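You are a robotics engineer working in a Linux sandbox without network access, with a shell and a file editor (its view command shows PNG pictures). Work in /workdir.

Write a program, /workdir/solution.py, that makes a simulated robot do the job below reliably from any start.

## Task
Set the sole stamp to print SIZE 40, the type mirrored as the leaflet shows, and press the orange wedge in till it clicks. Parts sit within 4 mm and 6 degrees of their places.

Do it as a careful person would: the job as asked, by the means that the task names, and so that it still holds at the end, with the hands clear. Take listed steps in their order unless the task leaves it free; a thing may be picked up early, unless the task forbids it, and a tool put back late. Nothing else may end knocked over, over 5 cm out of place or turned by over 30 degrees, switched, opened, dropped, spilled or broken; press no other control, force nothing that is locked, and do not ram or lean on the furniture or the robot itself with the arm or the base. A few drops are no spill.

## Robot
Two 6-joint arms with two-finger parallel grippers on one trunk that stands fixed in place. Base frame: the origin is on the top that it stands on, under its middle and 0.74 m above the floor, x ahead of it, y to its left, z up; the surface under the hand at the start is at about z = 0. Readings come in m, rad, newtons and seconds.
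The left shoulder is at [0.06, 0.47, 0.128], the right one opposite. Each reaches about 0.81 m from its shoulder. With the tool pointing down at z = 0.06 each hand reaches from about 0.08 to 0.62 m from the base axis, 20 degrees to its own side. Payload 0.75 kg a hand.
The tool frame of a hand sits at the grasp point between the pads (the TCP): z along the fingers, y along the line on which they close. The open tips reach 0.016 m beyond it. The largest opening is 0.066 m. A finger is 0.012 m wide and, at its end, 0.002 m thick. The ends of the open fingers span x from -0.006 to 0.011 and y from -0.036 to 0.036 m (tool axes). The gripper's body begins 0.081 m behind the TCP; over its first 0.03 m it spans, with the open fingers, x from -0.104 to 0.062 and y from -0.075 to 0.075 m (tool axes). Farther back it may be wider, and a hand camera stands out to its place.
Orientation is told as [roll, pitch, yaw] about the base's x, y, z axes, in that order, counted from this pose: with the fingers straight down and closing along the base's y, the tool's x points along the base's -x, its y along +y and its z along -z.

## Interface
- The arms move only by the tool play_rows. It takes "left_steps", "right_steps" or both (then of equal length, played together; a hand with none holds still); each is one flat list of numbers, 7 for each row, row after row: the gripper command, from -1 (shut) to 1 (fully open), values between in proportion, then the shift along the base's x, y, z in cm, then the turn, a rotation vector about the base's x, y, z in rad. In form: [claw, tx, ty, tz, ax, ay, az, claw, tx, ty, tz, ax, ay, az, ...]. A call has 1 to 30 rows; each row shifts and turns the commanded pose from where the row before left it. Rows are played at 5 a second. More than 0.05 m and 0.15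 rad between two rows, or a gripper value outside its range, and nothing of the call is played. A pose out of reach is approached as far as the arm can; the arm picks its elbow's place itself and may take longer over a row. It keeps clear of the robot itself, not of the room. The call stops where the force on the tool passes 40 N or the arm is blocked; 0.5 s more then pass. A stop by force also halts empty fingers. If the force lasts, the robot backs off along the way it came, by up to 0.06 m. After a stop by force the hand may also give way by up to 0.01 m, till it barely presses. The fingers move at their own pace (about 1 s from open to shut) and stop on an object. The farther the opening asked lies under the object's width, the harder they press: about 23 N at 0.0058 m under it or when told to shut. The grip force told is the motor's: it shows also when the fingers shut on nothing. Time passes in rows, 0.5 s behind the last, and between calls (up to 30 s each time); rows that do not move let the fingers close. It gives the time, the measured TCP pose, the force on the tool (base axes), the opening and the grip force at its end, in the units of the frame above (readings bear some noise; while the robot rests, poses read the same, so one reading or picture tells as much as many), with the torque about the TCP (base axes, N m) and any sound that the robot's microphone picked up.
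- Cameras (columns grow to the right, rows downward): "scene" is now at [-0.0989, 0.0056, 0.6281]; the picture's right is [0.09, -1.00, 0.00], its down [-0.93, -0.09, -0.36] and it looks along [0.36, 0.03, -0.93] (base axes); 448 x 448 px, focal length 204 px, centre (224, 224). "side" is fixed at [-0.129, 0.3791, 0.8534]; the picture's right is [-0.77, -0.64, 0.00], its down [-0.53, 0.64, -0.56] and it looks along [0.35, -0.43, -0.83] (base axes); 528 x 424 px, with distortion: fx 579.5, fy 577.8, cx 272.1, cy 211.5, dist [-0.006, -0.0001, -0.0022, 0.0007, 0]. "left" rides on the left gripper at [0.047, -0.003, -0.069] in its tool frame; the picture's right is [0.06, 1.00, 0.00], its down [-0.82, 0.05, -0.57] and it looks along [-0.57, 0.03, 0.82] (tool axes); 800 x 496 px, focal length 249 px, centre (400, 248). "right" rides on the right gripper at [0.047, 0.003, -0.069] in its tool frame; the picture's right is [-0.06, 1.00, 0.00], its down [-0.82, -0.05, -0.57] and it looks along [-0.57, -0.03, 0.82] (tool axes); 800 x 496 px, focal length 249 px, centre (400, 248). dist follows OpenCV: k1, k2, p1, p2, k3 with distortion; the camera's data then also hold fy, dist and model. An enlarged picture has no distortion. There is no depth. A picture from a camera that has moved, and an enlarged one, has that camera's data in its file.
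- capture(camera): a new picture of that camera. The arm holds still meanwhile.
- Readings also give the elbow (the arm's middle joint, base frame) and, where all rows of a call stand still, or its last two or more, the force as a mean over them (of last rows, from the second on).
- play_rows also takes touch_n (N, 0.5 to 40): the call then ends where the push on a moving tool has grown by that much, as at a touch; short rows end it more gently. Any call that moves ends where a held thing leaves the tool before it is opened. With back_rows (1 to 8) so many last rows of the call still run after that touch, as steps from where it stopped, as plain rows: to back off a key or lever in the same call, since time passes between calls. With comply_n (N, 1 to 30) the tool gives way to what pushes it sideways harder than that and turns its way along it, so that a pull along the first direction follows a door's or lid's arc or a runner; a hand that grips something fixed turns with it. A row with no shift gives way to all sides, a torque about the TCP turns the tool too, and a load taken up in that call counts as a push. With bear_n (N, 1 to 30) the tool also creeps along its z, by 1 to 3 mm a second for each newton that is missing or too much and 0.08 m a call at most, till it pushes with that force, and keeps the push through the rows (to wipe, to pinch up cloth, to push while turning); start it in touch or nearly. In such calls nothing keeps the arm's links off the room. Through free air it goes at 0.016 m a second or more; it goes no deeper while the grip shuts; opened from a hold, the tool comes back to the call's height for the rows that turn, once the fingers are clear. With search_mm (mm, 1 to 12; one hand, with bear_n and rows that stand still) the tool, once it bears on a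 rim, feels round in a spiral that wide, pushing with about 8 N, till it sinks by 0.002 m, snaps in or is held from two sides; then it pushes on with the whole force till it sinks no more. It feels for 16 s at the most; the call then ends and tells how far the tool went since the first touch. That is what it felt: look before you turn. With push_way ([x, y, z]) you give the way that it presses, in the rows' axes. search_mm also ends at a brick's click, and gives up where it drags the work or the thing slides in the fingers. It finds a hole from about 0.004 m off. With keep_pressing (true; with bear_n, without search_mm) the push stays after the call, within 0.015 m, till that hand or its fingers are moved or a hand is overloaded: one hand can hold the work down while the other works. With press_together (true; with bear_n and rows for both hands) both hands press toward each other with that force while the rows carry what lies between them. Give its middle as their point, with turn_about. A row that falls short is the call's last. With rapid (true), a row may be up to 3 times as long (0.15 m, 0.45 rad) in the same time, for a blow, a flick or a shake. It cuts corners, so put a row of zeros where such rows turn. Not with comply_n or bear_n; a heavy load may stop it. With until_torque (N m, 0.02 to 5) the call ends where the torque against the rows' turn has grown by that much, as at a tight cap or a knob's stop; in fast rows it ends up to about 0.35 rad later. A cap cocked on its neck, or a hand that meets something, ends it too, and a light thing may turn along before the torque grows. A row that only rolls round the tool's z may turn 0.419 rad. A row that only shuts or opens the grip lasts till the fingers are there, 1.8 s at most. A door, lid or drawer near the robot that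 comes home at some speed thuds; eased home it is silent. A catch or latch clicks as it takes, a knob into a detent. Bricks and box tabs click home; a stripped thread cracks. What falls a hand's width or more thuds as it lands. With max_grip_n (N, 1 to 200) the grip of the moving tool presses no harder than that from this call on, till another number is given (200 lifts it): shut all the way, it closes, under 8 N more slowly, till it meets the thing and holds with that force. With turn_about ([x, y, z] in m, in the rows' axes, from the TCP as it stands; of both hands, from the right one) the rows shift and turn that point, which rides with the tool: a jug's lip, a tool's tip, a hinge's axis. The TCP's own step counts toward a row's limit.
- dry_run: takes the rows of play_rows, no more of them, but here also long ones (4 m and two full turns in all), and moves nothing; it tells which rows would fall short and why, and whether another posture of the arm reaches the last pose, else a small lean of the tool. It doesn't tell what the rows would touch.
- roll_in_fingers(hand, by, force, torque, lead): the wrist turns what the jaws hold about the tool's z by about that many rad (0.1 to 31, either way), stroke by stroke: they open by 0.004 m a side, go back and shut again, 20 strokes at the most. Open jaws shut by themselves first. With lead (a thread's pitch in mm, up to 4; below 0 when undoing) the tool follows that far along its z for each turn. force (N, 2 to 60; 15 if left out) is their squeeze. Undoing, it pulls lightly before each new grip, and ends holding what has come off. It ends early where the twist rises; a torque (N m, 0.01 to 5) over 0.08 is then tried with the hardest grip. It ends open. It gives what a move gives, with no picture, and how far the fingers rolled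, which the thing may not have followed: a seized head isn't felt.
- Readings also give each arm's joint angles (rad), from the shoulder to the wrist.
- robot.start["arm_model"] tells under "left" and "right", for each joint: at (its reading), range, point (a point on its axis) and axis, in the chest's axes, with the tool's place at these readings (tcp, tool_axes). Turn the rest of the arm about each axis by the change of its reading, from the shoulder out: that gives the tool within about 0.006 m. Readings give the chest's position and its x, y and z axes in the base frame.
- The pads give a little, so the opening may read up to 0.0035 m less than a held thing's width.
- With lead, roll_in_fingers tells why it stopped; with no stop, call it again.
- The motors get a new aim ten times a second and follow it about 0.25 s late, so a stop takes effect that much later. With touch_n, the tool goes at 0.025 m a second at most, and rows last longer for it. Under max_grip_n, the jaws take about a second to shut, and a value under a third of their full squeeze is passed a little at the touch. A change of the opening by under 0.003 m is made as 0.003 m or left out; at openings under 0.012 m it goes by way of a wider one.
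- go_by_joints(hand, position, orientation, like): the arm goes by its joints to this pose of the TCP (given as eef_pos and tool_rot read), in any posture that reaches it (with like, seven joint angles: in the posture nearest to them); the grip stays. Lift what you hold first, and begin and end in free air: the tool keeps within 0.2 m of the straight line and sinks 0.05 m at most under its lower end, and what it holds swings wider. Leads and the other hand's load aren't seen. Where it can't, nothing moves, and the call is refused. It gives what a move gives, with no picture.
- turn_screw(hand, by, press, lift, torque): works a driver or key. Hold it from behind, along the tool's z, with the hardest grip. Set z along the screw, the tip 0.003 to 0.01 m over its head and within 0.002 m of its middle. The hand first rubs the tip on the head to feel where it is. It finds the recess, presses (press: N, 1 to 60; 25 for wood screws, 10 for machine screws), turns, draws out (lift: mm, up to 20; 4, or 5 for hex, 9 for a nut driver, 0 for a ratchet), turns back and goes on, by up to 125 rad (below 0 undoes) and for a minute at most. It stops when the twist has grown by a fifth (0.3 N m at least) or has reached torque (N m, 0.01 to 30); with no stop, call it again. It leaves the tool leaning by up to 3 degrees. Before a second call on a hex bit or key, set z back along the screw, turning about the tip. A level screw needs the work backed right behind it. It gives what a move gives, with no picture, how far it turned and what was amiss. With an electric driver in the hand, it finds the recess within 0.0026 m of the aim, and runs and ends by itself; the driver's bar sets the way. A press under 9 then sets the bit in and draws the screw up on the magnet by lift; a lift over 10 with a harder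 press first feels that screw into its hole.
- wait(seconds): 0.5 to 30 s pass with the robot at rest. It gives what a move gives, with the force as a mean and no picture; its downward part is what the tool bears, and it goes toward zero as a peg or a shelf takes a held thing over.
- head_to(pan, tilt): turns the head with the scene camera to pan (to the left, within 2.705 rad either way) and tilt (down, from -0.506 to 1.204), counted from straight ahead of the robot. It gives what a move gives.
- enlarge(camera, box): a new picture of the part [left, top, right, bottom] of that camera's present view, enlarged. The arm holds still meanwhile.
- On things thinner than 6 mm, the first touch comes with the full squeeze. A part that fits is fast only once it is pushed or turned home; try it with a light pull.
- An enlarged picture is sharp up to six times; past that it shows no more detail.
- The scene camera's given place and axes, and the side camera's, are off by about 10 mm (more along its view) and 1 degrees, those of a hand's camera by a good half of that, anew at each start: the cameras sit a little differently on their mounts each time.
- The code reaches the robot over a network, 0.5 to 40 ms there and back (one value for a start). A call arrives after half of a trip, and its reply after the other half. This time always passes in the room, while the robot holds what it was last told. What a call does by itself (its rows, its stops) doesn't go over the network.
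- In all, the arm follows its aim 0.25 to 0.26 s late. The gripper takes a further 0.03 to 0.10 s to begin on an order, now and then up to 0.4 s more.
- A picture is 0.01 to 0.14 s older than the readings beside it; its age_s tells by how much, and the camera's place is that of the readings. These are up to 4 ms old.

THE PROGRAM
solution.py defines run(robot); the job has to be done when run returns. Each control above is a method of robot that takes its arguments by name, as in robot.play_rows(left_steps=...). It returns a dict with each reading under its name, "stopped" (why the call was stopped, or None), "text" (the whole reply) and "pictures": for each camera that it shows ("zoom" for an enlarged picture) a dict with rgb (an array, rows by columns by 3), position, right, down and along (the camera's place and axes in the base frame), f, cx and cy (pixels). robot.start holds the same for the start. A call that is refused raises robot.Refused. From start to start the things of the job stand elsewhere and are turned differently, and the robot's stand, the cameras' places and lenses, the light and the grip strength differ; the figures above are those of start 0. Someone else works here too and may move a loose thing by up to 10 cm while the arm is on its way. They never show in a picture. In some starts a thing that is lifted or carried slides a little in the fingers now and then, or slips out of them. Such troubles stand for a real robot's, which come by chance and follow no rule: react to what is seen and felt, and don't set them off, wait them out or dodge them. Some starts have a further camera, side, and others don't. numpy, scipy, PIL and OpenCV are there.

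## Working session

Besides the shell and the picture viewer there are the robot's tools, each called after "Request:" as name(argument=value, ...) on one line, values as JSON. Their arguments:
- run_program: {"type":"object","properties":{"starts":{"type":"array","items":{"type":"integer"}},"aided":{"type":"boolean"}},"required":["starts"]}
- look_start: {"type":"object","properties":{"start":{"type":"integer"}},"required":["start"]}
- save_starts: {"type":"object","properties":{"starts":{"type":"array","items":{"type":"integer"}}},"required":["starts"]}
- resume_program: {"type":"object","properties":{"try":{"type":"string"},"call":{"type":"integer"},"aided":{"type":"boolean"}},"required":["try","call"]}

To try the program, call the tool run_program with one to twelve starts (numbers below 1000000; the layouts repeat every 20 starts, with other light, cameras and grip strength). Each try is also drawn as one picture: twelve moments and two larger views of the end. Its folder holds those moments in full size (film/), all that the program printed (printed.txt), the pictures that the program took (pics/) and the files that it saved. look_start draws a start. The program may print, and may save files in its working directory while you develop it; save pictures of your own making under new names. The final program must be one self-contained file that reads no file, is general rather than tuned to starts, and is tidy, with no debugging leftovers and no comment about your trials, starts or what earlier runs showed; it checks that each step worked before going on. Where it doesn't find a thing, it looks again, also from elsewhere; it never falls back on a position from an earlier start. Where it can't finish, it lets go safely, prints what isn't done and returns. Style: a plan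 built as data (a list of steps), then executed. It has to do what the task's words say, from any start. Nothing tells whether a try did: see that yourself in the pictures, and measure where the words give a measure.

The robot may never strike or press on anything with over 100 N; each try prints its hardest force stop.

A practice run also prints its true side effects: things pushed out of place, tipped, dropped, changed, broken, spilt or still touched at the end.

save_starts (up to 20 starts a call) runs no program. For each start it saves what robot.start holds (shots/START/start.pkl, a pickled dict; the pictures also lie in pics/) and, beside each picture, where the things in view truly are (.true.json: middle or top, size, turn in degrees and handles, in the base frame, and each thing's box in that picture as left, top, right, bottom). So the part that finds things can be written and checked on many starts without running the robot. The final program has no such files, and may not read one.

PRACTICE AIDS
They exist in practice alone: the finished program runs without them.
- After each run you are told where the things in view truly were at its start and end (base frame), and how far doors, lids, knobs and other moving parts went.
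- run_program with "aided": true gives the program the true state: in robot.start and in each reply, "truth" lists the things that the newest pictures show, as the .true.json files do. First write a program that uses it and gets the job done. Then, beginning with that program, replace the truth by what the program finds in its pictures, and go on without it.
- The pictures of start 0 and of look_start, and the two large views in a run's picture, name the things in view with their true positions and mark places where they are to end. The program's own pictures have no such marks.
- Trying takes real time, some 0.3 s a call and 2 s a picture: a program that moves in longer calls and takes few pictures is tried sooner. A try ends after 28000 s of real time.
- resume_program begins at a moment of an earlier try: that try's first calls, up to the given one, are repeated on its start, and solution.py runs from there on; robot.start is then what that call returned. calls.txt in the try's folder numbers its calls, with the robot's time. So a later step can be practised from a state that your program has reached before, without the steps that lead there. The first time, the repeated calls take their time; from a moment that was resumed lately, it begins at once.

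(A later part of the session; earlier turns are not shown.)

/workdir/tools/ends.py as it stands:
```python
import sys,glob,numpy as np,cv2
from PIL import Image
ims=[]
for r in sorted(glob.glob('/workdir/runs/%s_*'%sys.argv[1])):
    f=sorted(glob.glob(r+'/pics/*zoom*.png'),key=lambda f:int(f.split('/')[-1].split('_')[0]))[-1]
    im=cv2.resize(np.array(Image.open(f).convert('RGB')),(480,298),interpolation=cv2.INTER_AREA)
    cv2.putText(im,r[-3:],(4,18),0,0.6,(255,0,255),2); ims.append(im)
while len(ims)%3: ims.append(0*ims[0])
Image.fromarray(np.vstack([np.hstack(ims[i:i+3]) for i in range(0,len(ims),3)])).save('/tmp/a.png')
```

```bash
cd /workdir; grep -n "def sight_fingers" -A22 src/i_looking.py; grep -h "sight .* fingers" runs/03[3-9]_*/trace.txt runs/040_*/trace.txt | awk '{print $5}' | sort | uniq -c; cat tools/dev.py; cat exp/dbg.py | head -120
```

```text
83:    def sight_fingers(self, arm, calibration):
84-        """Find an arm's fingers in its camera's picture, over other ground if the first will not do."""
85-        arm.open_to(FINGER_VIEW_GAP)
86-        for spin, least in ((0, 0.82), (0.6, 0.78), (-0.6, 0.7)):
87-            if spin:
88-                arm.glide(nudged(arm.home, np.r_[0.04, 0, 0, spin * Z]))
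89-            shot = arm.look(apply(arm.T, 6 * MM * Z), 3.0)
90-            shot.covers = []
91-            for farther in (0, 14, -14, 26, -24):
92-                start = shifted(arm.T, farther * MM * shot.camera[:3, 2])
93-                fit = locate(shot, Fingers(arm.gap), start, stiffness(0.012, 1.5 * DEG), 0.02, 0, 0.08, keep=5)
94-                if fit.support > least:
95-                    arm.opening = arm.WIDEST
96-                    calibration.add(arm, None, shot, fit)
97-                    calibration.solve()
98-                    return
99-        raise Trouble(f"the {arm.side} fingers were not made out")
100-
101-    def views_round(self, arm, thing, count):
102-        """Up to so many tool poses, far apart in their roll, from which to look at a landmark."""
103-        obstacles = self.world.obstacles()
104-        for elevation in (68 * DEG, 52 * DEG):
105-            views = [viewpoint(arm, obstacles, thing.T[:3, 3], bearing, elevation, 0.24)
      2 0.83
      1 0.91
      1 0.94
      1 0.95
      3 0.96
      9 0.97
     44 0.98
     37 0.99
import sys,glob; sys.path.insert(0,'/workdir/tools')
from load import *
for _f in sorted(glob.glob('/workdir/src/*.py')): exec(compile(open(_f).read(),_f,'exec'))
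np.set_printoptions(precision=2,suppress=True,linewidth=200)
def draw(shot,items,im=None,k=1):
    if im is None: im=cv2.resize(np.clip(shot.rgb,0,255).astype('u1'),None,fx=k,fy=k,interpolation=cv2.INTER_CUBIC)
    for model,T,*c in items:
        for l in model.lines(apply(np.linalg.inv(T),shot.eye)):
            u=(shot.project(apply(T,np.array(l[:2])))+0.5)*k-0.5
            if np.abs(u).max()<1e5: cv2.line(im,*[tuple((x*16).astype(int).tolist()) for x in u],c[0] if c else (255,0,0),1,cv2.LINE_AA,4)
    return im
def grid(ims,cols,out='/tmp/a.png',size=None):
    if size: ims=[cv2.resize(i,size,interpolation=cv2.INTER_AREA) for i in ims]
    h=max(i.shape[0] for i in ims); w=max(i.shape[1] for i in ims); W=np.zeros((h*((len(ims)+cols-1)//cols),w*cols,3),'u1')
    for k,i in enumerate(ims): W[(k//cols)*h:(k//cols)*h+i.shape[0],(k%cols)*w:(k%cols)*w+i.shape[1]]=i
    Image.fromarray(W).save(out)
def label(im,t):
    im=np.ascontiguousarray(im); cv2.putText(im,t,(2,12),cv2.FONT_HERSHEY_SIMPLEX,0.42,(255,0,255),1,cv2.LINE_AA); return im
def true_holder(truth):
    th=[t for t in truth if t['name']=='type holder'][0]; Rh=rot(Z*th['yaw']*DEG)
    return pose(Rh,np.array(th['centre'])*[1,1,0]+Rh@[0,-0.015,0.028])
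exec(compile(open('/workdir/exp/dbg.py').read().split('import pickle as _pk, os as _os')[1],'dbg','exec')); import pickle as _pk; _REC=[None]
def state(run,n):
    fs=[f for f in sorted(glob.glob(run+'/state_*.pkl')) if int(f[-7:-4])<=n]; return _restore(fs[-1])
def shot_at(job,L,n):
    e=L[n]; cam=e['kw']['camera']; pic=loadpic(e['file'])
    if cam=='scene': return Shot(pic,job.head.camera(None,job.head.errors)),None
    arm=job.arms[cam=='right']; arm.read(e['state'])
    return Shot(pic,arm.camera(arm.q,arm.errors),[(s,T,0.7*MM) for s,T in finger_solids(arm.T,arm.gap)]),arm
def rel(T): return f'{T[:3,3]/MM} up{upward(T).astype(int)} lean{lean(T)/DEG:.1f} hd{heading(T)/DEG:.1f}'
def rd(r): return f'{r.part.name}:{"xyz"[np.abs(upward(r.T)).argmax()]}{int(upward(r.T).sum()):+d}={r.score:.2f}'
_NAME={'Z':'letter z','S':'letter s','E':'letter e','I':'letter i','4':'figure four','0':'figure nought','spacer':'type spacer','wedge':'lock wedge','7':'figure seven','R':'letter r','3':'figure three','L':'letter l'}


import time as _time, traceback as _tb
np.set_printoptions(precision=1,suppress=True,linewidth=220)
_REC=[None]; _LINES=[]
def _say(*a):
    _LINES.append(f'[{len(_REC[0].log)-1+_OFF[0]}] '+' '.join(str(x) for x in a))
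def _rel(T): return f'{T[:3,3]/MM} up{upward(T).astype(int)} lean{lean(T)/DEG:.1f} hd{heading(T)/DEG:.1f}'
def _rd(r): return f'{r.part.name}:{"xyz"[np.abs(upward(r.T)).argmax()]}{int(upward(r.T).sum()):+d}={r.score:.2f}'
def _pc(p): return f'{p.model.name} {_rel(p.T)} '+' '.join(_rd(r) for r in sorted(p.readings,key=lambda r:-r.score)[:3])
_NAME={'Z':'letter z','S':'letter s','E':'letter e','I':'letter i','4':'figure four','0':'figure nought','spacer':'type spacer','wedge':'lock wedge','7':'figure seven','R':'letter r','3':'figure three','L':'letter l'}
def _err(part,T):
    for t in _REC[0].log[-1]['r'].get('truth') or []:
        if t['name'].startswith(_NAME[part.name]): return f"ERR{(T[:3,3]-t['centre'])/MM} tilt {angle(T[:3,2],Z)/DEG:.0f}/{t['tilt']}"
    return ''
def _hook(cls,name,after=None,before=None):
    f=getattr(cls,name)
    def g(self,*a,**k):
        if before: before(self,*a,**k)
        r=f(self,*a,**k)
        if after: after(self,r,*a,**k)
        return r
    setattr(cls,name,g)
_hook(Calibration,'add',lambda s,r,v,t,sh,fit:_say('sight',getattr(v,'side','head'),type(t.model).__name__ if t else 'fingers',f'{fit.support:.2f} {fit.seen:.2f}',(difference(fit.T,t.T if t else v.T))*1000))
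_hook(Calibration,'solve',lambda s,r:_LINES.__setitem__(-1,_LINES[-1]+f' chi {r.max():.1f}/{len(r)}'))
_hook(Observer,'calibrate',lambda s,r:[_say('errors',v.errors*1000) for v in s.arms+[s.head]]+[_say('holder',_rel(s.world.holder.T))])
_hook(Observer,'survey',lambda s,r:[_say('  survey',_pc(p),s.world.sure_of(p),_err(p.model,p.T)) for p in s.world.pieces if p not in _B['old']]+[_say('  gone',p.model.name) for p in _B['old'] if p not in s.world.pieces],lambda s:_B.update(old=list(s.world.pieces)))
_hook(Observer,'search',None,lambda s,n:_say('SEARCH',n))
_hook(Observer,'inspect',None,lambda s,p:_say('inspect',p.model.name))
_B={}
_hook(Observer,'reread',lambda s,r,a,p:_say('examined',_pc(p),'moved',difference(p.T,_B['T'])*1000,_err(p.model,p.T),('inholder '+_rel(shifted(s.world.in_holder(p),-X*place_of(p.model.name)))) if p in s.world.in_slot() and p.model.name in ROW else ''),lambda s,a,p:_B.update(T=p.T))
_hook(Observer,'belies',lambda s,r,a,p:_say('  BELIED' if r else '  kept',p.model.name,'moved',difference(p.T,_B['T'])*1000,_err(p.model,p.T),('inholder '+_rel(shifted(s.world.in_holder(p),-X*place_of(p.model.name)))) if p in s.world.in_slot() and p.model.name in ROW else ''),lambda s,a,p:_B.update(T=p.T))
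_hook(World,'move_holder',None,lambda s,T:_say('  holder moved',difference(T,s.holder.T)*1000))
_hook(Planner,'next_grip',lambda s,g:_say('PLAN',s.part.name,g.arm.side,'slot' if g.into_slot else 'down '+_rel(g.target),f'pitch {angle((s.piece.T@g.hold)[:3,2],-Z)/DEG:.0f} tip',apply(g.hold,FINGERTIP)/MM,f'open {g.opening/MM:.0f} cost {g.cost/MM:.1f}'))
_rl=Observer.refit_load; Observer.refit_load=lambda s,*a:_rl(*a)
_hook(Observer,'refit_load',lambda s,r,sh,T,p,h:_say('  load',difference(inv(r),inv(h))*1000,f'gap {s.load.grip.arm.gap/MM:.1f}',_err(p,T@inv(r)),'score %.2f'%judged(sh,p,refine(sh,p,T@inv(r),stiffness(1e-4,1e-3),(2,)),()).score))
def _gl(s,r,goal,step=0,free=True):
    if not free: _say('  contact glide miss',s.miss(goal)*1000,'F',np.array(s.reply[s.side+'_ft_force']))
_hook(Arm,'glide',_gl)
_hook(Arm,'settle',lambda s,r,goal,*a,**k:_say('  settled',s.miss(goal)*1000))
_hook(Arm,'open_to',lambda s,r,o,h=None:_say(f'  gap {s.gap/MM:.1f} asked {o/MM:.0f} force',s.reply[s.side+'_grip_force']))
def _pl(s,r,*a,**k):
    if 'heard' in s.reply['text']: _say('  HEARD',[l for l in s.reply['text'].split('\n') if 'heard' in l])
    extra=[l for l in s.reply['text'].split('\n') if not l.startswith(('left_','right_','clock','chest','head'))]
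    extra=[l for l in extra if l.strip() and not l.startswith('Played')]
    if extra and (s.reply.get('sound') or s.reply.get('sounds') or any('short' in l or 'sound' in l.lower() for l in extra)): _say('  TEXT',extra)
_hook(Arm,'play',_pl)
_TI=Trouble.__init__
def _ti(self,*a): _say('TROUBLE',*a); _TI(self,*a)
Trouble.__init__=_ti
_hook(Arm,'push',lambda s,r,f:_say('  push',s.side,apply(s.T,FINGERTIP)/MM,s.force,'clicks',s.clicks,[t['tilt'] for t in s.reply.get('truth') or [] if t['name']=='lock wedge']))
_hook(Arm,'back_off',lambda s,r,h:_say('  back_off',apply(s.T,FINGERTIP)/MM))
_hook(Job,'check_row',None,lambda s,c:_say('CHECK',c))
_hook(Job,'let_go',None,lambda s:_say('LETGO',s.load and (s.load.piece.model.name,s.load.grip.arm.gap)))
_hook(Observer,'try_seat',lambda s,r,sh,p:_say('  try_seat',s.world.piece('spacer') and _pc(s.world.piece('spacer'))))
_hook(Job,'clear_holder',None,lambda s:_say('CLEAR HOLDER'))
_hook(Observer,'fallen',lambda s,r,p:_say('  fallen',None if r is None else (apply(inv(s.world.holder.T),r).min(axis=0)/MM,apply(inv(s.world.holder.T),r).max(axis=0)/MM)))
_hook(Planner,'blind_grip',lambda s,g,o:_say('BLIND',g.arm.side,'tip',apply(inv(s.world.holder.T)@s.piece.T@g.hold,FINGERTIP)/MM,'closing',(inv(s.world.holder.T)@s.piece.T@g.hold)[:3,1],f'pitch {angle((s.piece.T@g.hold)[:3,2],-Z)/DEG:.0f} open {g.opening/MM:.0f} cost {g.cost/MM:.1f}',_rel(g.target)))
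def _finish(robot):
    open('trace.txt','w').write('\n'.join(_LINES)+'\n'); robot.save()


import pickle as _pk, os as _os
def _shared():
    d={('part',k):v for k,v in PARTS.items()}; d.update({('m','H'):HOLDER,('m','B'):BOARD,('m','L'):LEAFLET,('robot',):_REC[0]})
    d.update({('cls',k):v for k,v in globals().items() if isinstance(v,type) and v.__module__==Job.__module__}); return d
def _dump(job):
    ids={id(v):k for k,v in _shared().items()}
    class P(_pk.Pickler):
        def persistent_id(s,o): return ids.get(id(o))
        def reducer_override(s,o):
            if id(type(o)) in ids: return _new,(type(o),),o.__dict__
            return NotImplemented
    ids[id(_new)]=('new',)
    ls=[(v,v.lens,getattr(v,'reply',None)) for v in job.arms+([job.head] if job.head else [])]
    for v,l,r in ls:
        v.lens=dict(l,rgb=np.zeros(np.shape(l['rgb'])[:2]+(0,)))
        if r: v.reply={k:x for k,x in r.items() if k not in('pictures','truth')}
    try:
        with open(f'state_{len(_REC[0].log)-1+_OFF[0]:03d}.pkl','wb') as f: P(f).dump(job)
    finally:
        for v,l,r in ls: v.lens=l
def _new(c): return c.__new__(c)
_OFF=[0]
def _restore(path):
    d=_shared(); d[('new',)]=_new
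    class U(_pk.Unpickler):
        def persistent_load(s,k): return d[k]
    _OFF[0]=int(path[-7:-4])
    return U(open(path,'rb')).load()
```

```bash
cd /workdir; grep -n "TROUBLE\|PLAN\|LETGO\|SEARCH" runs/040_start145/trace.txt | cut -c1-200; cat runs/040_start145/printed.txt; python3 tools/ends.py 040
```

```text
18:[40] SEARCH 0
31:[46] PLAN 0 left slot pitch 0 tip [0. 0. 3.] open 36 cost 0.0
50:[65] PLAN 4 left slot pitch 0 tip [0. 0. 3.] open 36 cost 0.0
70:[81] PLAN spacer left down [224. 228.  13.] up[-1  0  0] lean0.0 hd97.7 pitch 0 tip [ 0.5  0.  -6.5] open 36 cost 1.5
80:[95] PLAN spacer left down [224.  228.   19.5] up[0 0 1] lean0.0 hd171.7 pitch 44 tip [-2.  0.  1.] open 36 cost 2.2
92:[109] PLAN spacer left slot pitch 0 tip [3.  0.  3.5] open 36 cost 0.6
115:[125] PLAN E right slot pitch 0 tip [1. 0. 3.] open 36 cost 0.2
145:[148] PLAN Z right slot pitch 0 tip [0. 0. 3.] open 36 cost 0.0
169:[164] PLAN I right slot pitch 0 tip [3. 0. 3.] open 36 cost 0.6
192:[184] SEARCH I
211:[194] PLAN I left down [248.  108.    5.5] up[1 0 0] lean0.0 hd-135.7 pitch 0 tip [1.5 0.  1. ] open 36 cost 6.3
217:[197] PLAN I left down [164.  -48.    5.5] up[-1  0  0] lean0.0 hd152.8 pitch 0 tip [-1.5  0.   1. ] open 36 cost 6.5
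226:[206] TROUBLE the left fingers do not hold their load as they should
227:[206] LETGO ('I', 0.0)
255:[245] LETGO ('Z', 0.033)
260:[254] PLAN Z left slot pitch 0 tip [0. 0. 3.] open 36 cost 0.0
282:[273] PLAN I left down [164.  -48.    5.5] up[-1  0  0] lean0.0 hd75.9 pitch 0 tip [1. 0. 1.] open 36 cost 0.5
292:[285] PLAN I right down [164. -48.  13.] up[0 0 1] lean0.0 hd136.4 pitch 38 tip [-1.5  0.   1. ] open 36 cost 1.1
294:[290] PLAN I left down [164.  -48.    5.5] up[-1  0  0] lean0.0 hd-116.7 pitch 0 tip [1. 0. 1.] open 36 cost 0.5
304:[306] PLAN I right down [164. -48.  13.] up[0 0 1] lean0.0 hd-178.5 pitch 44 tip [-1.5  0.   1. ] open 36 cost 2.2
314:[326] PLAN I left slot pitch 0 tip [3. 0. 3.] open 36 cost 0.6
337:[347] PLAN S right slot pitch 0 tip [0. 0. 3.] open 36 cost 0.0
369:[379] PLAN wedge left down [188. 204.  16.] up[-1  0  0] lean0.0 hd138.5 pitch 0 tip [2.  0.  5.5] open 36 cost 0.0
379:[396] PLAN wedge left down [188. 204.  25.] up[0 0 1] lean0.0 hd171.5 pitch 38 tip [0.  0.  5.5] open 36 cost 0.1
389:[409] PLAN wedge left slot pitch 0 tip [0. 0. 7.] open 36 cost 0.0
Trouble: the left fingers do not hold their load as they should
Done: the type is set and the wedge has clicked in.
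cpu 187
```

View /tmp/a.png

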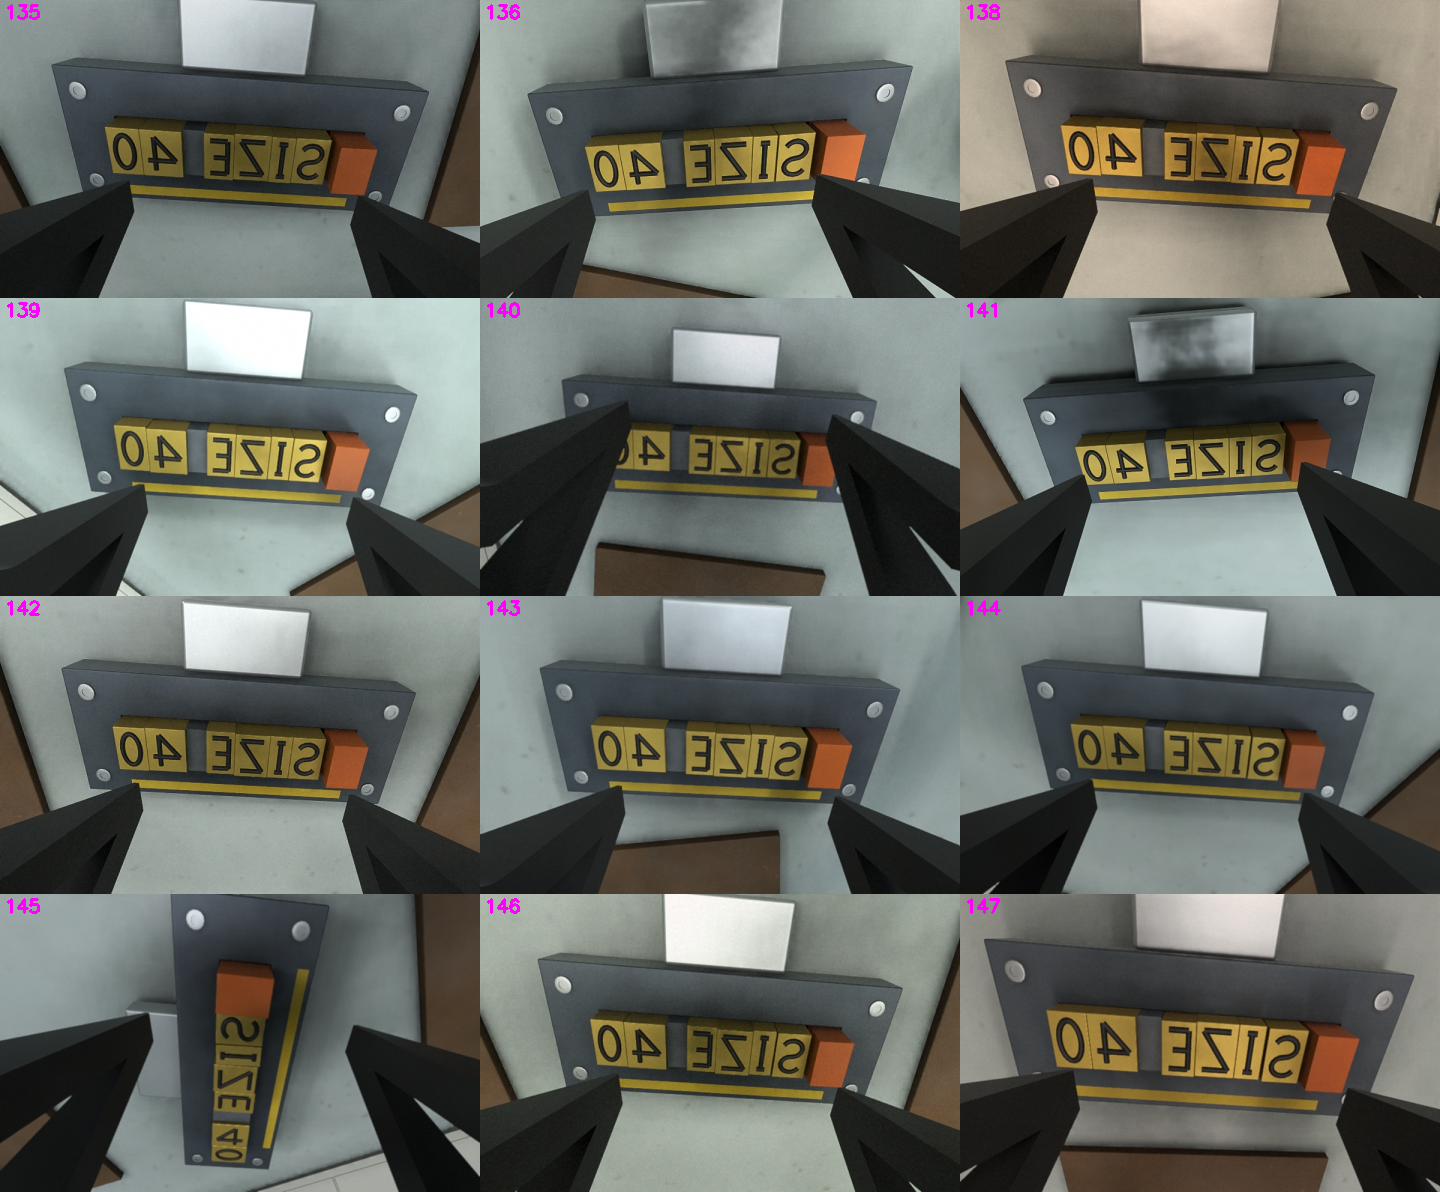

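```bash
cd /workdir; sed -n 165,335p runs/040_start145/trace.txt | cut -c1-230
```

```text
[164]   kept Z moved [ -1.    1.1  -0.  -13.3   6.4  -9.9]  inholder [ 2.7 -0.5  1. ] up[0 0 1] lean0.8 hd-0.6
[164]   kept E moved [ 0.6 -0.5 -0.   0.2  2.9  6.5]  inholder [ 0.6 -0.2  1. ] up[0 0 1] lean0.8 hd0.1
[164]   kept 4 moved [ 0.3 -0.3 -0.1  0.2  2.9 -1.7]  inholder [0.  0.2 1. ] up[0 0 1] lean0.8 hd-0.2
[164]   kept spacer moved [ 0.5 -0.4 -0.1  0.2  2.9  3. ]  inholder [ 0.   0.4 -0.5] up[0 0 1] lean0.8 hd0.4
[164] PLAN I right slot pitch 0 tip [3. 0. 3.] open 36 cost 0.6
[166] examined I [ 162.5 -176.6   21. ] up[0 0 1] lean0.0 hd122.9 I:z+1=0.86 7:z+1=0.04 7:z+1=-0.01 moved [-0.2  0.   0.  -0.  -0.   5.8]  
[167]   settled [ 0.1  0.4 -2.  -1.4  5.9  3.7]
[168]   contact glide miss [ 0.   0.7 -0.2 -6.6 -0.4  1.4] F [1.8 1.9 2.6]
[168]   settled [ 0.   0.7 -0.2 -6.6 -0.4  1.4]
[169]   gap 21.1 asked 0 force 26.0
[172]   load [-0.8  0.   0.7  7.7 10.7  1.6] gap 21.1  score 0.67
[172]   holder moved [ 0.1 -0.   0.1  1.3 -0.6 -0.9]
[173]   settled [ 0.7  0.2 -0.4 -1.9  2.1 -0.7]
[174]   load [-1.4 -0.7  3.3 -9.7 24.2 -4.2] gap 21.1  score 0.54
[174]   holder moved [-0.2 -0.2 -0.2 -1.2  0.9  0.3]
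[177]   settled [ 0.3 -0.8 -0.1 -1.3 -4.5 -2.3]
[178]   contact glide miss [-0.1  0.7  2.   4.6 -2.3  1.5] F [0.  0.8 2.8]
[179]   settled [ 0.6  0.5 -0.4  0.2 -2.2  1.5]
[180]   contact glide miss [-3.3  2.7 -0.3  4.9 -2.7  5.2] F [ 3.6 13.7 -2.5]
[181]   contact glide miss [ 0.9  0.3  1.6  2.7 -2.6  5.3] F [ -2.9 -12.7  -1.1]
[182]   gap 32.0 asked 32 force 0.2
[184]   holder moved [ 0.2  0.   0.2 -1.8  1.  -0.1]
[184]   BELIED I moved [0. 0. 0. 0. 0. 0.]  inholder [ 2.6 -0.   1. ] up[0 0 1] lean0.0 hd0.0
[184] examined E [217.   38.6  22.9] up[-1  0  0] lean0.0 hd-22.3 E:x-1=0.48 E:x+1=0.48 0:x-1=0.46 moved [  -11.5     6.     -6.   -763.7 -1374.2    -6.5]  inholder [45.   0.4 -5. ] up[-1  0  0] lean0.7 hd96.1
[184]   kept Z moved [ 1.8 -1.3 -0.   1.6 -1.4 11.6]  inholder [ 0.4 -0.2  1. ] up[0 0 1] lean0.7 hd0.1
[184]   kept E moved [ 0.2 -0.2  0.   1.6 -1.4  0.9]  inholder [ 0.3 -0.2  1. ] up[0 0 1] lean0.7 hd0.2
[184]   kept spacer moved [-0.3  0.2  0.   1.6 -1.4 -7.2]  inholder [ 0.4  0.4 -0.5] up[0 0 1] lean0.7 hd0.0
[184] SEARCH I
[187] inspect E
[189]   holder moved [-0.5 -2.1  0.4 -6.7 -1.  -1. ]
[189] examined L [214.5  38.3  22.8] up[-1  0  0] lean0.0 hd-129.9 L:x-1=0.39 L:x-1=0.39 L:x-1=0.38 moved [   -2.      1.8    -0.4     1.5   -10.6 -3141.3]  
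[189]   kept Z moved [  0.1   0.    0.    6.7   0.9 -15. ]  inholder [ 0.3 -0.3  1. ] up[0 0 1] lean0.4 hd-0.8
[189]   kept E moved [  1.   -0.4  -0.    6.7   0.9 -14.7]  inholder [-0.8 -0.3  1. ] up[0 0 1] lean0.4 hd-0.7
[189]   kept spacer moved [0. 0. 0. 0. 0. 0.]  inholder [ 0.4  0.4 -0.5] up[0 0 1] lean0.7 hd0.0
[189] inspect I
[192]   holder moved [-0.2  1.6 -0.2 -0.9  0.4  1.4]
[192] examined L [214.9  39.4  22.6] up[-1  0  0] lean0.0 hd-74.2 L:x-1=0.34 L:x+1=0.34 E:x+1=0.29 moved [   -0.3    -0.1     1.  -2773.4  1473.6    -0.1]  
[192]   kept Z moved [-0.2  0.1  0.   0.9 -0.4  9.7]  inholder [ 0.5 -0.3  1. ] up[0 0 1] lean0.4 hd-0.2
[192]   kept E moved [-0.9  0.4 -0.   0.9 -0.4 13.1]  inholder [ 0.2 -0.3  1. ] up[0 0 1] lean0.4 hd0.1
[192]   kept spacer moved [0. 0. 0. 0. 0. 0.]  inholder [ 0.4  0.4 -0.5] up[0 0 1] lean0.7 hd0.0
[192] inspect I
[194]   holder moved [ 0.  -0.1 -0.  -1.7 -2.3  2.2]
[194] examined I [218.2  40.7  27.2] up[1 0 0] lean0.0 hd114.3 I:x+1=0.47 I:x+1=0.46 7:x+1=0.43 moved [ 0.4  1.8  0.6  1.7  2.3 -6.6]  inholder [15.1 -3.  -0.6] up[1 0 0] lean0.5 hd-134.3
[194]   kept Z moved [-0.1 -0.1  0.   1.7  2.3 12.5]  inholder [ 0.5 -0.1  1. ] up[0 0 1] lean0.5 hd0.5
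[194]   kept E moved [-0.2 -0.4 -0.   1.7  2.3  2.1]  inholder [0.2 0.1 0.9] up[0 0 1] lean0.5 hd0.2
[194]   kept spacer moved [0. 0. 0. 0. 0. 0.]  inholder [ 0.4  0.4 -0.5] up[0 0 1] lean0.7 hd0.0
[194] PLAN I left down [248.  108.    5.5] up[1 0 0] lean0.0 hd-135.7 pitch 0 tip [1.5 0.  1. ] open 36 cost 6.3
[197]   holder moved [-0.  -0.5  0.6 -2.5 -0.3 -6.4]
[197] examined I [213.4  39.4  27.4] up[-1  0  0] lean0.0 hd-27.2 I:x-1=0.46 L:x-1=0.46 L:x+1=0.46 moved [   -4.9    -1.1    -0.3 -1478.3 -2770.4     3.2]  inholder [18.9  0.4 -0.9] up[-1  0  0] lean0.5 hd28.0
[197]   kept Z moved [ 0.4  0.1  0.   2.5  0.3 -8.7]  inholder [ 0.2 -0.4  1. ] up[0 0 1] lean0.5 hd0.0
[197]   kept E moved [ 0.8  0.2 -0.   2.5  0.3 -2.4]  inholder [-0.4 -0.4  0.9] up[0 0 1] lean0.5 hd0.0
[197]   kept spacer moved [ 0.5 -0.1 -0.2 11.8  3.1 -9.9]  inholder [-0.1  0.2 -0.7] up[0 0 1] lean0.5 hd-0.6
[197] PLAN I left down [164.  -48.    5.5] up[-1  0  0] lean0.0 hd152.8 pitch 0 tip [-1.5  0.   1. ] open 36 cost 6.5
[200]   holder moved [-0.1 -0.6 -0.2  3.1  3.   3.1]
[200] examined I [215.6  37.5  27.3] up[-1  0  0] lean0.0 hd-143.1 I:x-1=0.69 7:x-1=0.64 7:x+1=0.64 moved [ 2.3 -1.1 -0.1 -3.1 -3.  -5.7]  inholder [16.3  0.2 -1.1] up[-1  0  0] lean0.3 hd59.2
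[200]   kept Z moved [ 0.3  0.6 -0.  -3.1 -3.  -0.5]  inholder [ 0.3 -1.1  1. ] up[0 0 1] lean0.3 hd-0.0
[200]   kept E moved [0. 0. 0. 0. 0. 0.]  inholder [-0.4 -0.4  0.9] up[0 0 1] lean0.5 hd0.0
[200]   kept spacer moved [0. 0. 0. 0. 0. 0.]  inholder [-0.1  0.2 -0.7] up[0 0 1] lean0.5 hd-0.6
[203]   settled [ 1.5 -0.5 -0.8 -0.9 -2.2 -4.5]
[204]   contact glide miss [ 1.1 -1.3  1.4 -3.9 -2.4 -5.9] F [ 0.9 -0.4  3.1]
[205]   settled [ 0.3 -1.5  1.1 -2.9 -4.3 -4. ]
[206] TROUBLE the left fingers do not hold their load as they should
[206] LETGO ('I', 0.0)
[207]   gap 0.0 asked 0 force 20.2
[208]   gap 18.2 asked 36 force 0.1
[215]   holder moved [-0.6  1.6 -0.3  1.1  5.1  2.3]
[215]   fallen (array([ 21.1, -11. ,   7.9]), array([46.8, 10.6,  8. ]))
[217]   holder moved [ 0.3 -0.4  0.1  2.   1.6 -0.8]
[217]   fallen (array([ 24.2, -11.1,   7.7]), array([49.3, 10.5,  7.9]))
[221]   holder moved [ 0.2 -0.7  0.1 -1.8 -4.2  0.8]
[221]   kept Z moved [-0.3 -0.6 -0.  -1.4 -2.5 -5.1]  inholder [ 0.3 -0.4  1. ] up[0 0 1] lean0.3 hd-0.3
[221]   kept E moved [-0.5  0.4  0.1 -4.5 -5.6 -2.2]  inholder [ 0.3 -0.6  1. ] up[0 0 1] lean0.3 hd-0.1
[221]   kept 4 moved [ 0.  -0.1 -0.   8.9 -3.7 -4. ]  inholder [-0.1  0.4  1. ] up[0 0 1] lean0.3 hd-0.4
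[221]   kept 0 moved [0. 0. 0. 0. 0. 0.]  inholder [0.4 0.  1.2] up[0 0 1] lean0.8 hd0.0
[221]   kept spacer moved [ 0.1  0.   0.2 -4.5 -5.6  9.8]  inholder [-0.1  0.1 -0.5] up[0 0 1] lean0.3 hd-0.0
[222]   settled [-0.4  0.7  0.3 -4.2  0.7 -4. ]
[223]   contact glide miss [-0.8 -0.2  0.7 -2.1  3.6 -6.1] F [ 0.1 -1.6  3.1]
[223]   settled [-0.8 -0.2  0.7 -2.1  3.6 -6.1]
[224]   gap 21.3 asked 0 force 26.4
[227]   load [-0.8  0.1  1.1  3.8 10.3 -5.5] gap 21.3  score 0.69
[229]   settled [-0.9 -0.3  0.2 -3.1  4.6  1.5]
[230]   contact glide miss [-0.7 -0.3  0.8 -3.9  4.5  0. ] F [ 0.8 -0.5  2.6]
[231]   gap 36.1 asked 36 force 0.1
[237]   holder moved [-0.1  0.8 -0.3 -0.2  2.6  0.5]
[237]   fallen (array([ 21.1, -11.1,   7.9]), array([46.8, 10.5,  8. ]))
[239]   holder moved [-0.1 -0.5  0.3  2.4  1.1 -0.4]
[239]   fallen (array([ 24.4, -11. ,   7.7]), array([49.3, 10.6,  7.9]))
[239] BLIND left tip [36.8  0.3 -9.2] closing [-1. -0.  0.] pitch 0 open 33 cost 7.4 [164. -48.  13.] up[0 0 1] lean0.0 hd151.3
[244]   settled [ 0.3  0.1 -0.1 -0.9  0.3 -5.2]
[245]   contact glide miss [-0.2 -0.4  1.1 -7.9 -0.1 -2.6] F [ 1.  -1.6  3.1]
[245] LETGO ('Z', 0.033)
[246]   gap 25.0 asked 0 force 25.9
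[248]   contact glide miss [ 1.  -1.   0.9 -1.7  5.5 -1. ] F [-1.1 -0.8  2.4]
[249]   gap 33.0 asked 33 force 0.1
[254]   survey I [165.5 -47.1   5.5] up[-1  0  0] lean0.0 hd30.9 I:x-1=0.63 7:x+1=0.56 7:x-1=0.51 True 
[254] PLAN Z left slot pitch 0 tip [0. 0. 3.] open 36 cost 0.0
[257] examined Z [247.8 107.8  13. ] up[0 0 1] lean0.0 hd151.1 Z:z+1=0.84 S:z+1=-0.01 Z:z-1=-0.06 moved [ 0.5  0.1  0.  -0.  -0.  -2.5]  
[259]   settled [ 0.6 -0.5 -0.6  4.   0.3  0.9]
[260]   contact glide miss [ 0.2  0.8  0.   0.8 -2.6 -0.9] F [ 0.4 -1.8  2.8]
[260]   settled [ 0.2  0.8  0.   0.8 -2.6 -0.9]
[261]   gap 21.3 asked 0 force 25.7
[264]   load [-0.2  0.1  1.4  6.4 20.7 -4.1] gap 21.3  score 0.69
[264]   holder moved [ 0.7 -0.3  0.   1.1 -3.1  0.3]
[265]   settled [ 1.1 -0.  -1.  -3.  -2.  -4.1]
[266]   load [ 0.3  0.  -0.1 -0.7 19.9 -2.9] gap 21.3  score 0.63
[266]   holder moved [-0.2 -0.2 -0.4 -2.1  0.5 -0.7]
[267]   settled [-0.4 -0.2  0.7 -1.4 -3.2 -3.2]
[268]   contact glide miss [ 0.9 -0.5 -0.7  1.5 -0.9  0.6] F [ 1.  -2.8  1.7]
[268]   settled [ 0.9 -0.5 -0.7  1.5 -0.9  0.6]
[269]   contact glide miss [-2.8  1.1 -0.7 12.9  7.7 -3.5] F [-6.8 12.9  1.1]
[270]   contact glide miss [ 0.4 -0.5 -0.6  3.2  5.4 -3. ] F [ 4.3 -9.1 -1.8]
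[271]   gap 32.2 asked 32 force 0.1
[273]   holder moved [-0.1  0.5  0.2 -1.  -0.5  1.4]
[273]   kept Z moved [-0.2 -0.1 -0.  -4.7  2.  -7.7]  inholder [1.6 0.2 1. ] up[0 0 1] lean0.3 hd-0.4
[273]   kept E moved [-0.1  0.   0.  -0.3 -0.5 -6. ]  inholder [ 0.3 -0.5  1. ] up[0 0 1] lean0.3 hd-0.4
[273]   kept 4 moved [ 0.1  0.4  0.  -0.3 -0.5  1.6]  inholder [ 0. -0.  1.] up[0 0 1] lean0.3 hd-0.3
[273]   kept spacer moved [-0.  -0.   0.  -0.3 -0.5 -2.4]  inholder [-0.1  0.2 -0.5] up[0 0 1] lean0.3 hd-0.1
[273] PLAN I left down [164.  -48.    5.5] up[-1  0  0] lean0.0 hd75.9 pitch 0 tip [1. 0. 1.] open 36 cost 0.5
[275] examined I [164.9 -48.6   5.5] up[-1  0  0] lean0.0 hd-114.1 I:x-1=0.96 7:x+1=0.89 7:x-1=0.87 moved [-0.6 -1.5 -0.  -0.   0.  -0.9]  
[276]   settled [ 0.  -0.5  1.5 -4.8 -0.1 -0.4]
[277]   contact glide miss [-0.4 -0.2  0.3  1.   0.7 -4.2] F [-0.1  1.3  2.8]
[277]   settled [-0.4 -0.2  0.3  1.   0.7 -4.2]
[278]   gap 21.1 asked 0 force 26.0
[281]   load [  0.2   0.1  -2.1 -16.6   2.7  -5.8] gap 21.1  score 0.93
[282]   settled [ 0.1  2.5 -1.5  0.4 -1.2  0.7]
[283]   contact glide miss [ 0.7 -0.6  3.  -7.5 -3.2  2.3] F [-3.1 13.1  1.4]
[284]   gap 35.9 asked 36 force 0.0
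[285] PLAN I right down [164. -48.  13.] up[0 0 1] lean0.0 hd136.4 pitch 38 tip [-1.5  0.   1. ] open 36 cost 1.1
[290] examined I [164.8 -46.6   5.5] up[-1  0  0] lean0.0 hd-161.7 I:x-1=0.90 7:x+1=0.82 7:x-1=0.80 moved [ 0.1  2.   0.  -0.   0.   1.8]  
[290] PLAN I left down [164.  -48.    5.5] up[-1  0  0] lean0.0 hd-116.7 pitch 0 tip [1. 0. 1.] open 36 cost 0.5
[295] examined I [165.6 -47.5   5.5] up[-1  0  0] lean0.0 hd-161.7 I:x-1=0.80 7:x+1=0.71 7:x-1=0.70 moved [ 0.8 -0.9 -0.   0.  -0.  -6. ]  
[296]   settled [-0.3 -0.2  0.   0.1  1.5 -1.5]
[297]   contact glide miss [-0.4  0.5 -0.7  2.2  1.7 -3.5] F [-0.4  3.5  2.1]
[297]   settled [-0.4  0.5 -0.7  2.2  1.7 -3.5]
[298]   gap 21.1 asked 0 force 25.5
[301]   load [  0.7   0.1  -2.4  12.2 -16.   -4.3] gap 21.1  score 0.53
[303]   settled [ 0.5 -0.6 -0.2 -0.1  0.6 -0.6]
[304]   contact glide miss [-0.2 -0.5  3.1 -3.7  2.9  0.2] F [ 1.2 -3.3  6.7]
[305]   gap 35.1 asked 36 force 0.1
[306] PLAN I right down [164. -48.  13.] up[0 0 1] lean0.0 hd-178.5 pitch 44 tip [-1.5  0.   1. ] open 36 cost 2.2
[312] examined I [163.3 -46.5   5.5] up[-1  0  0] lean0.0 hd51.6 I:x-1=0.63 7:x+1=0.53 7:x-1=0.53 moved [-0.6  2.   0.   0.  -0.   2.4]  
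[315]   settled [-0.5 -0.4 -0.1  3.1 -0.8  3.8]
[316]   contact glide miss [ 1.3  0.6  0.4  5.4  1.8 -6.9] F [ 0.9 -1.6  2.4]
[316]   settled [ 1.3  0.6  0.4  5.4  1.8 -6.9]
[317]   gap 21.1 asked 0 force 25.8
[321]   load [0.2 0.  0.4 1.6 4.3 1.1] gap 21.1  score 0.92
[323]   settled [-0.7 -0.3 -1.2 -0.4  2.9  0.2]
[324]   contact glide miss [ 0.1  0.7  1.7  3.8 -1.2  1.4] F [1.6 0.6 2.3]
[325]   gap 35.9 asked 36 force 0.0
[326] PLAN I left slot pitch 0 tip [3. 0. 3.] open 36 cost 0.6
[331] examined I [164.3 -48.3  13. ] up[0 0 1] lean0.0 hd-177.7 I:z+1=0.78 7:z+1=0.13 7:z+1=0.08 moved [ 0.2 -1.   0.   0.  -0.  13.6]  
[333]   settled [ 0.6  0.6 -0.   2.8 -2.1  2.7]
[334]   contact glide miss [ 0.4 -0.4  0.9  3.6 -1.5  2.6] F [-0.5 -1.2  1.7]
[334]   settled [ 0.4 -0.4  0.9  3.6 -1.5  2.6]
[335]   gap 21.1 asked 0 force 25.9
[338]   load [-0.1  0.  -1.   7.1 14.8  0.3] gap 21.1  score 0.61
[338]   holder moved [ 0.1 -0.3  0.2  2.1  0.  -0.3]
[340]   settled [ 0.8  0.1  0.8 -3.4 -0.3 -6. ]
[341]   load [-0.1  0.1  0.2 -1.3  0.3 -2.4] gap 21.1  score 0.51
[341]   holder moved [-0.1 -0.3 -0.2 -2.1 -1.3 -2.5]
[341]   settled [ 0.8  0.3  0.8 -2.5  1.4 -1.1]
[342]   contact glide miss [-0.6  0.1  0.6 -2.7  6.6  0.8] F [ 0.5 -0.7  2.8]
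[342]   settled [-0.6  0.1  0.6 -2.7  6.6  0.8]
[343]   contact glide miss [-2.7  1.7 -0.4  4.6  8.5 -0.6] F [-5. 10.  0.]
[344]   contact glide miss [-0.7  0.7 -0.2  1.1  7.   0.8] F [ 4.6 -9.1 -2.6]
[345]   gap 32.0 asked 32 force 0.0
[347]   holder moved [ 0.1  0.1  0.1 -0.9  0.9  2.1]
[347]   kept I moved [ 0.4  0.3  0.  -3.8  2.5 -2.9]  inholder [ 3.  -0.4  1. ] up[0 0 1] lean0.3 hd-0.2
[347]   kept Z moved [ 1.1 -0.8  0.   0.9  0.4  5.9]  inholder [0.3 0.3 1. ] up[0 0 1] lean0.3 hd-0.1
[347]   kept E moved [ 0.  -0.2 -0.   0.9  0.4  6.4]  inholder [ 0.2 -0.4  1. ] up[0 0 1] lean0.3 hd-0.1
[347]   kept 4 moved [0. 0. 0. 0. 0. 0.]  inholder [ 0. -0.  1.] up[0 0 1] lean0.3 hd-0.3
```

```bash
cd /workdir; cat tools/load.py; ls runs/040_start140 | head -20; sed -n 1,110p src/d_arm.py
```

```text
import glob, json, pickle, os
import numpy as np
from PIL import Image
def loadpic(f):
    d=json.load(open(f[:-4]+'.json'))
    d={k:(np.array(v) if isinstance(v,list) else v) for k,v in d.items()}
    d['rgb']=np.array(Image.open(f).convert('RGB')); d['file']=f
    return d
def picfiles(run):
    return [f for f in sorted(glob.glob(run+'/pics/*.png'),key=lambda f:int(os.path.basename(f).split('_')[0])) if not os.path.basename(f).startswith('000_')]
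def loadlog(run):
    L=pickle.load(open(run+'/log.pkl','rb')); fs=picfiles(run); k=0; last=None
    for e in L:
        if 'left_eef_pos' in e['r']: last=e['r']
        e['state']=last
        if e['name'] in('enlarge','capture') and e['r'].get('pictures'): e['file']=fs[k] if k<len(fs) else None; k+=1
    return L
calls.txt
film
film.png
log.pkl
pics
printed.txt
solution.py
state_000.pkl
state_022.pkl
state_044.pkl
state_081.pkl
state_101.pkl
state_120.pkl
state_140.pkl
state_163.pkl
state_185.pkl
state_205.pkl
state_221.pkl
state_240.pkl
state_259.pkl


# ---------------------------------------------------------------- the arms

class Trouble(Exception):
    """Something did not go as expected; the step that meets it looks again and tries anew."""


class NoWay(Trouble):
    """An arm has no free way to a pose."""


class Missing(Trouble):
    """A search of the whole table has not turned a part up."""


def turn(axis, a):
    """A rotation about the y (1) or z (2) axis."""
    c, s = np.cos(a), np.sin(a)
    return np.array([[c, 0, s], [0, 1, 0], [-s, 0, c]] if axis == 1 else [[c, -s, 0], [s, c, 0], [0, 0, 1]])


FINGERS_DOWN = np.diag([-1.0, 1.0, -1.0])
SHORTFALL = r" hand out of reach.*?row (\d+).*?short by ([\d.]+) m and ([\d.]+) rad"


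class Linkage:
    """The geometry of one arm, with the errors of its joint readings and of its camera's mount.

    The joints are: base, shoulder, elbow, forearm roll, wrist pitch, tool roll.
    """

    UPPER_ARM, FOREARM, HAND = np.array([0.05955, 0, 0.3]), 0.3, 0.1997
    LOW = np.array([-2.9, -1.7, 0.55, -2.2, 0.25, -3.0])
    HIGH = np.array([2.9, 1.17, 2.9, 2.2, 2.14, 3.0])
    ERROR_SPREAD = np.r_[0.012, 0.012, 0.012, 0.04, 0.04, 0.04, 0.012, 0.012, [0.006] * 3, [0.012] * 3]

    def __init__(self, shoulder):
        self.shoulder = shoulder
        self.errors = np.zeros(len(self.ERROR_SPREAD))
        self.nominal_mount = np.eye(4)

    def frames(self, q):
        """The poses of the forearm, from the elbow on, and of the tool."""
        upper = turn(2, q[0]) @ turn(1, q[1])
        fore = upper @ turn(1, q[2])
        hand = fore @ turn(2, q[3]) @ turn(1, q[4]) @ turn(2, q[5])
        elbow = self.shoulder + upper @ self.UPPER_ARM
        return pose(fore, elbow), pose(hand, elbow + fore[:, 2] * self.FOREARM + hand[:, 2] * self.HAND)

    def nominal_joints(self, T):
        wrist = T[:3, 3] - T[:3, 2] * self.HAND - self.shoulder
        length, crank = norm(self.UPPER_ARM), np.arctan2(self.UPPER_ARM[0], self.UPPER_ARM[2])
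        cosine = (wrist @ wrist - length ** 2 - self.FOREARM ** 2) / (2 * length * self.FOREARM)
        bend = np.arccos(np.clip(cosine, -1, 1))
        base = np.arctan2(wrist[1], wrist[0])
        lift = (np.arctan2(np.hypot(*wrist[:2]), wrist[2]) - crank
                - np.arctan2(self.FOREARM * np.sin(bend), length + self.FOREARM * np.cos(bend)))
        M = (turn(2, base) @ turn(1, lift + bend + crank)).T @ T[:3, :3]
        return np.array([base, lift, bend + crank, np.arctan2(M[1, 2], M[0, 2]),
                         np.arccos(np.clip(M[2, 2], -1, 1)), np.arctan2(M[2, 1], -M[2, 0])])

    def levers(self, q):
        """How far out the weight hangs from the shoulder and from the elbow."""
        fore = self.FOREARM * np.sin(q[1] + q[2])
        return np.array([1.23 * (turn(1, q[1]) @ self.UPPER_ARM)[0] + fore, fore])

    def misreading(self, q, errors):
        return errors[:6] + np.r_[0, errors[6:8] * self.levers(q), 0, 0, 0]

    def tool(self, q, errors=None):
        """Where the tool truly is when the joints read q."""
        return self.frames(q + self.misreading(q, self.errors if errors is None else errors))[1]

    def camera(self, q, errors):
        return self.tool(q, errors) @ nudged(self.nominal_mount, errors[8:])

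    def joints(self, T, spare=0.0):
        """The readings at which the tool truly is at T, or None if that is not within reach."""
        q = self.nominal_joints(T)
        q = q - self.misreading(q, self.errors)
        return q if np.all(q > self.LOW + spare) and np.all(q < self.HIGH - spare) else None

    def line(self, start, goal, step):
        """The joint readings, row by row, of a straight move of the tool, or None if that is out of reach."""
        path = [self.joints(T, -0.04) for T in steps_between(start, goal, step, 0.06)]
        return None if any(q is None for q in path) else path

    def swing(self, start, goal):
        """The joint readings, row by row, of an eased move straight through joint space."""
        for count in itertools.count(int(np.abs(goal - start).max() / 0.11) + 2):
            ease = np.linspace(0, 1, count + 1)
            ease -= 0.1 * np.sin(2 * np.pi * ease)
            path = [start + (goal - start) * share for share in ease]
            if all(close_to(a, b, 0.03, 0.11) for a, b in itertools.pairwise(map(self.tool, path))):
                return path[1:]


def finger_solids(T, gap):
    return [(solid, shifted(T, T[:3, 1] * side * gap / 2)) for side in FINGERS for solid in FINGERS[side]]


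class Arm(Linkage):
    """Moves one arm, leading each joint's aim by its sag and its friction, and takes its pictures."""

    WIDEST = 66 * MM
    SLACK = np.array([4.7, 11.0, 8.0, 1.5, 3.0, 6.5]) * 1e-3
    STILL = np.array([0.8, 1.2, 1.2, 2.5, 2.5, 3.0]) * 1e-3
    SCATTER = np.array([1.2, 2.5, 3.0, 2.0, 5.0, 2.0]) * 1e-3
    STIFFNESS = np.array([50, 230, 200, 12, 37, 12])
```

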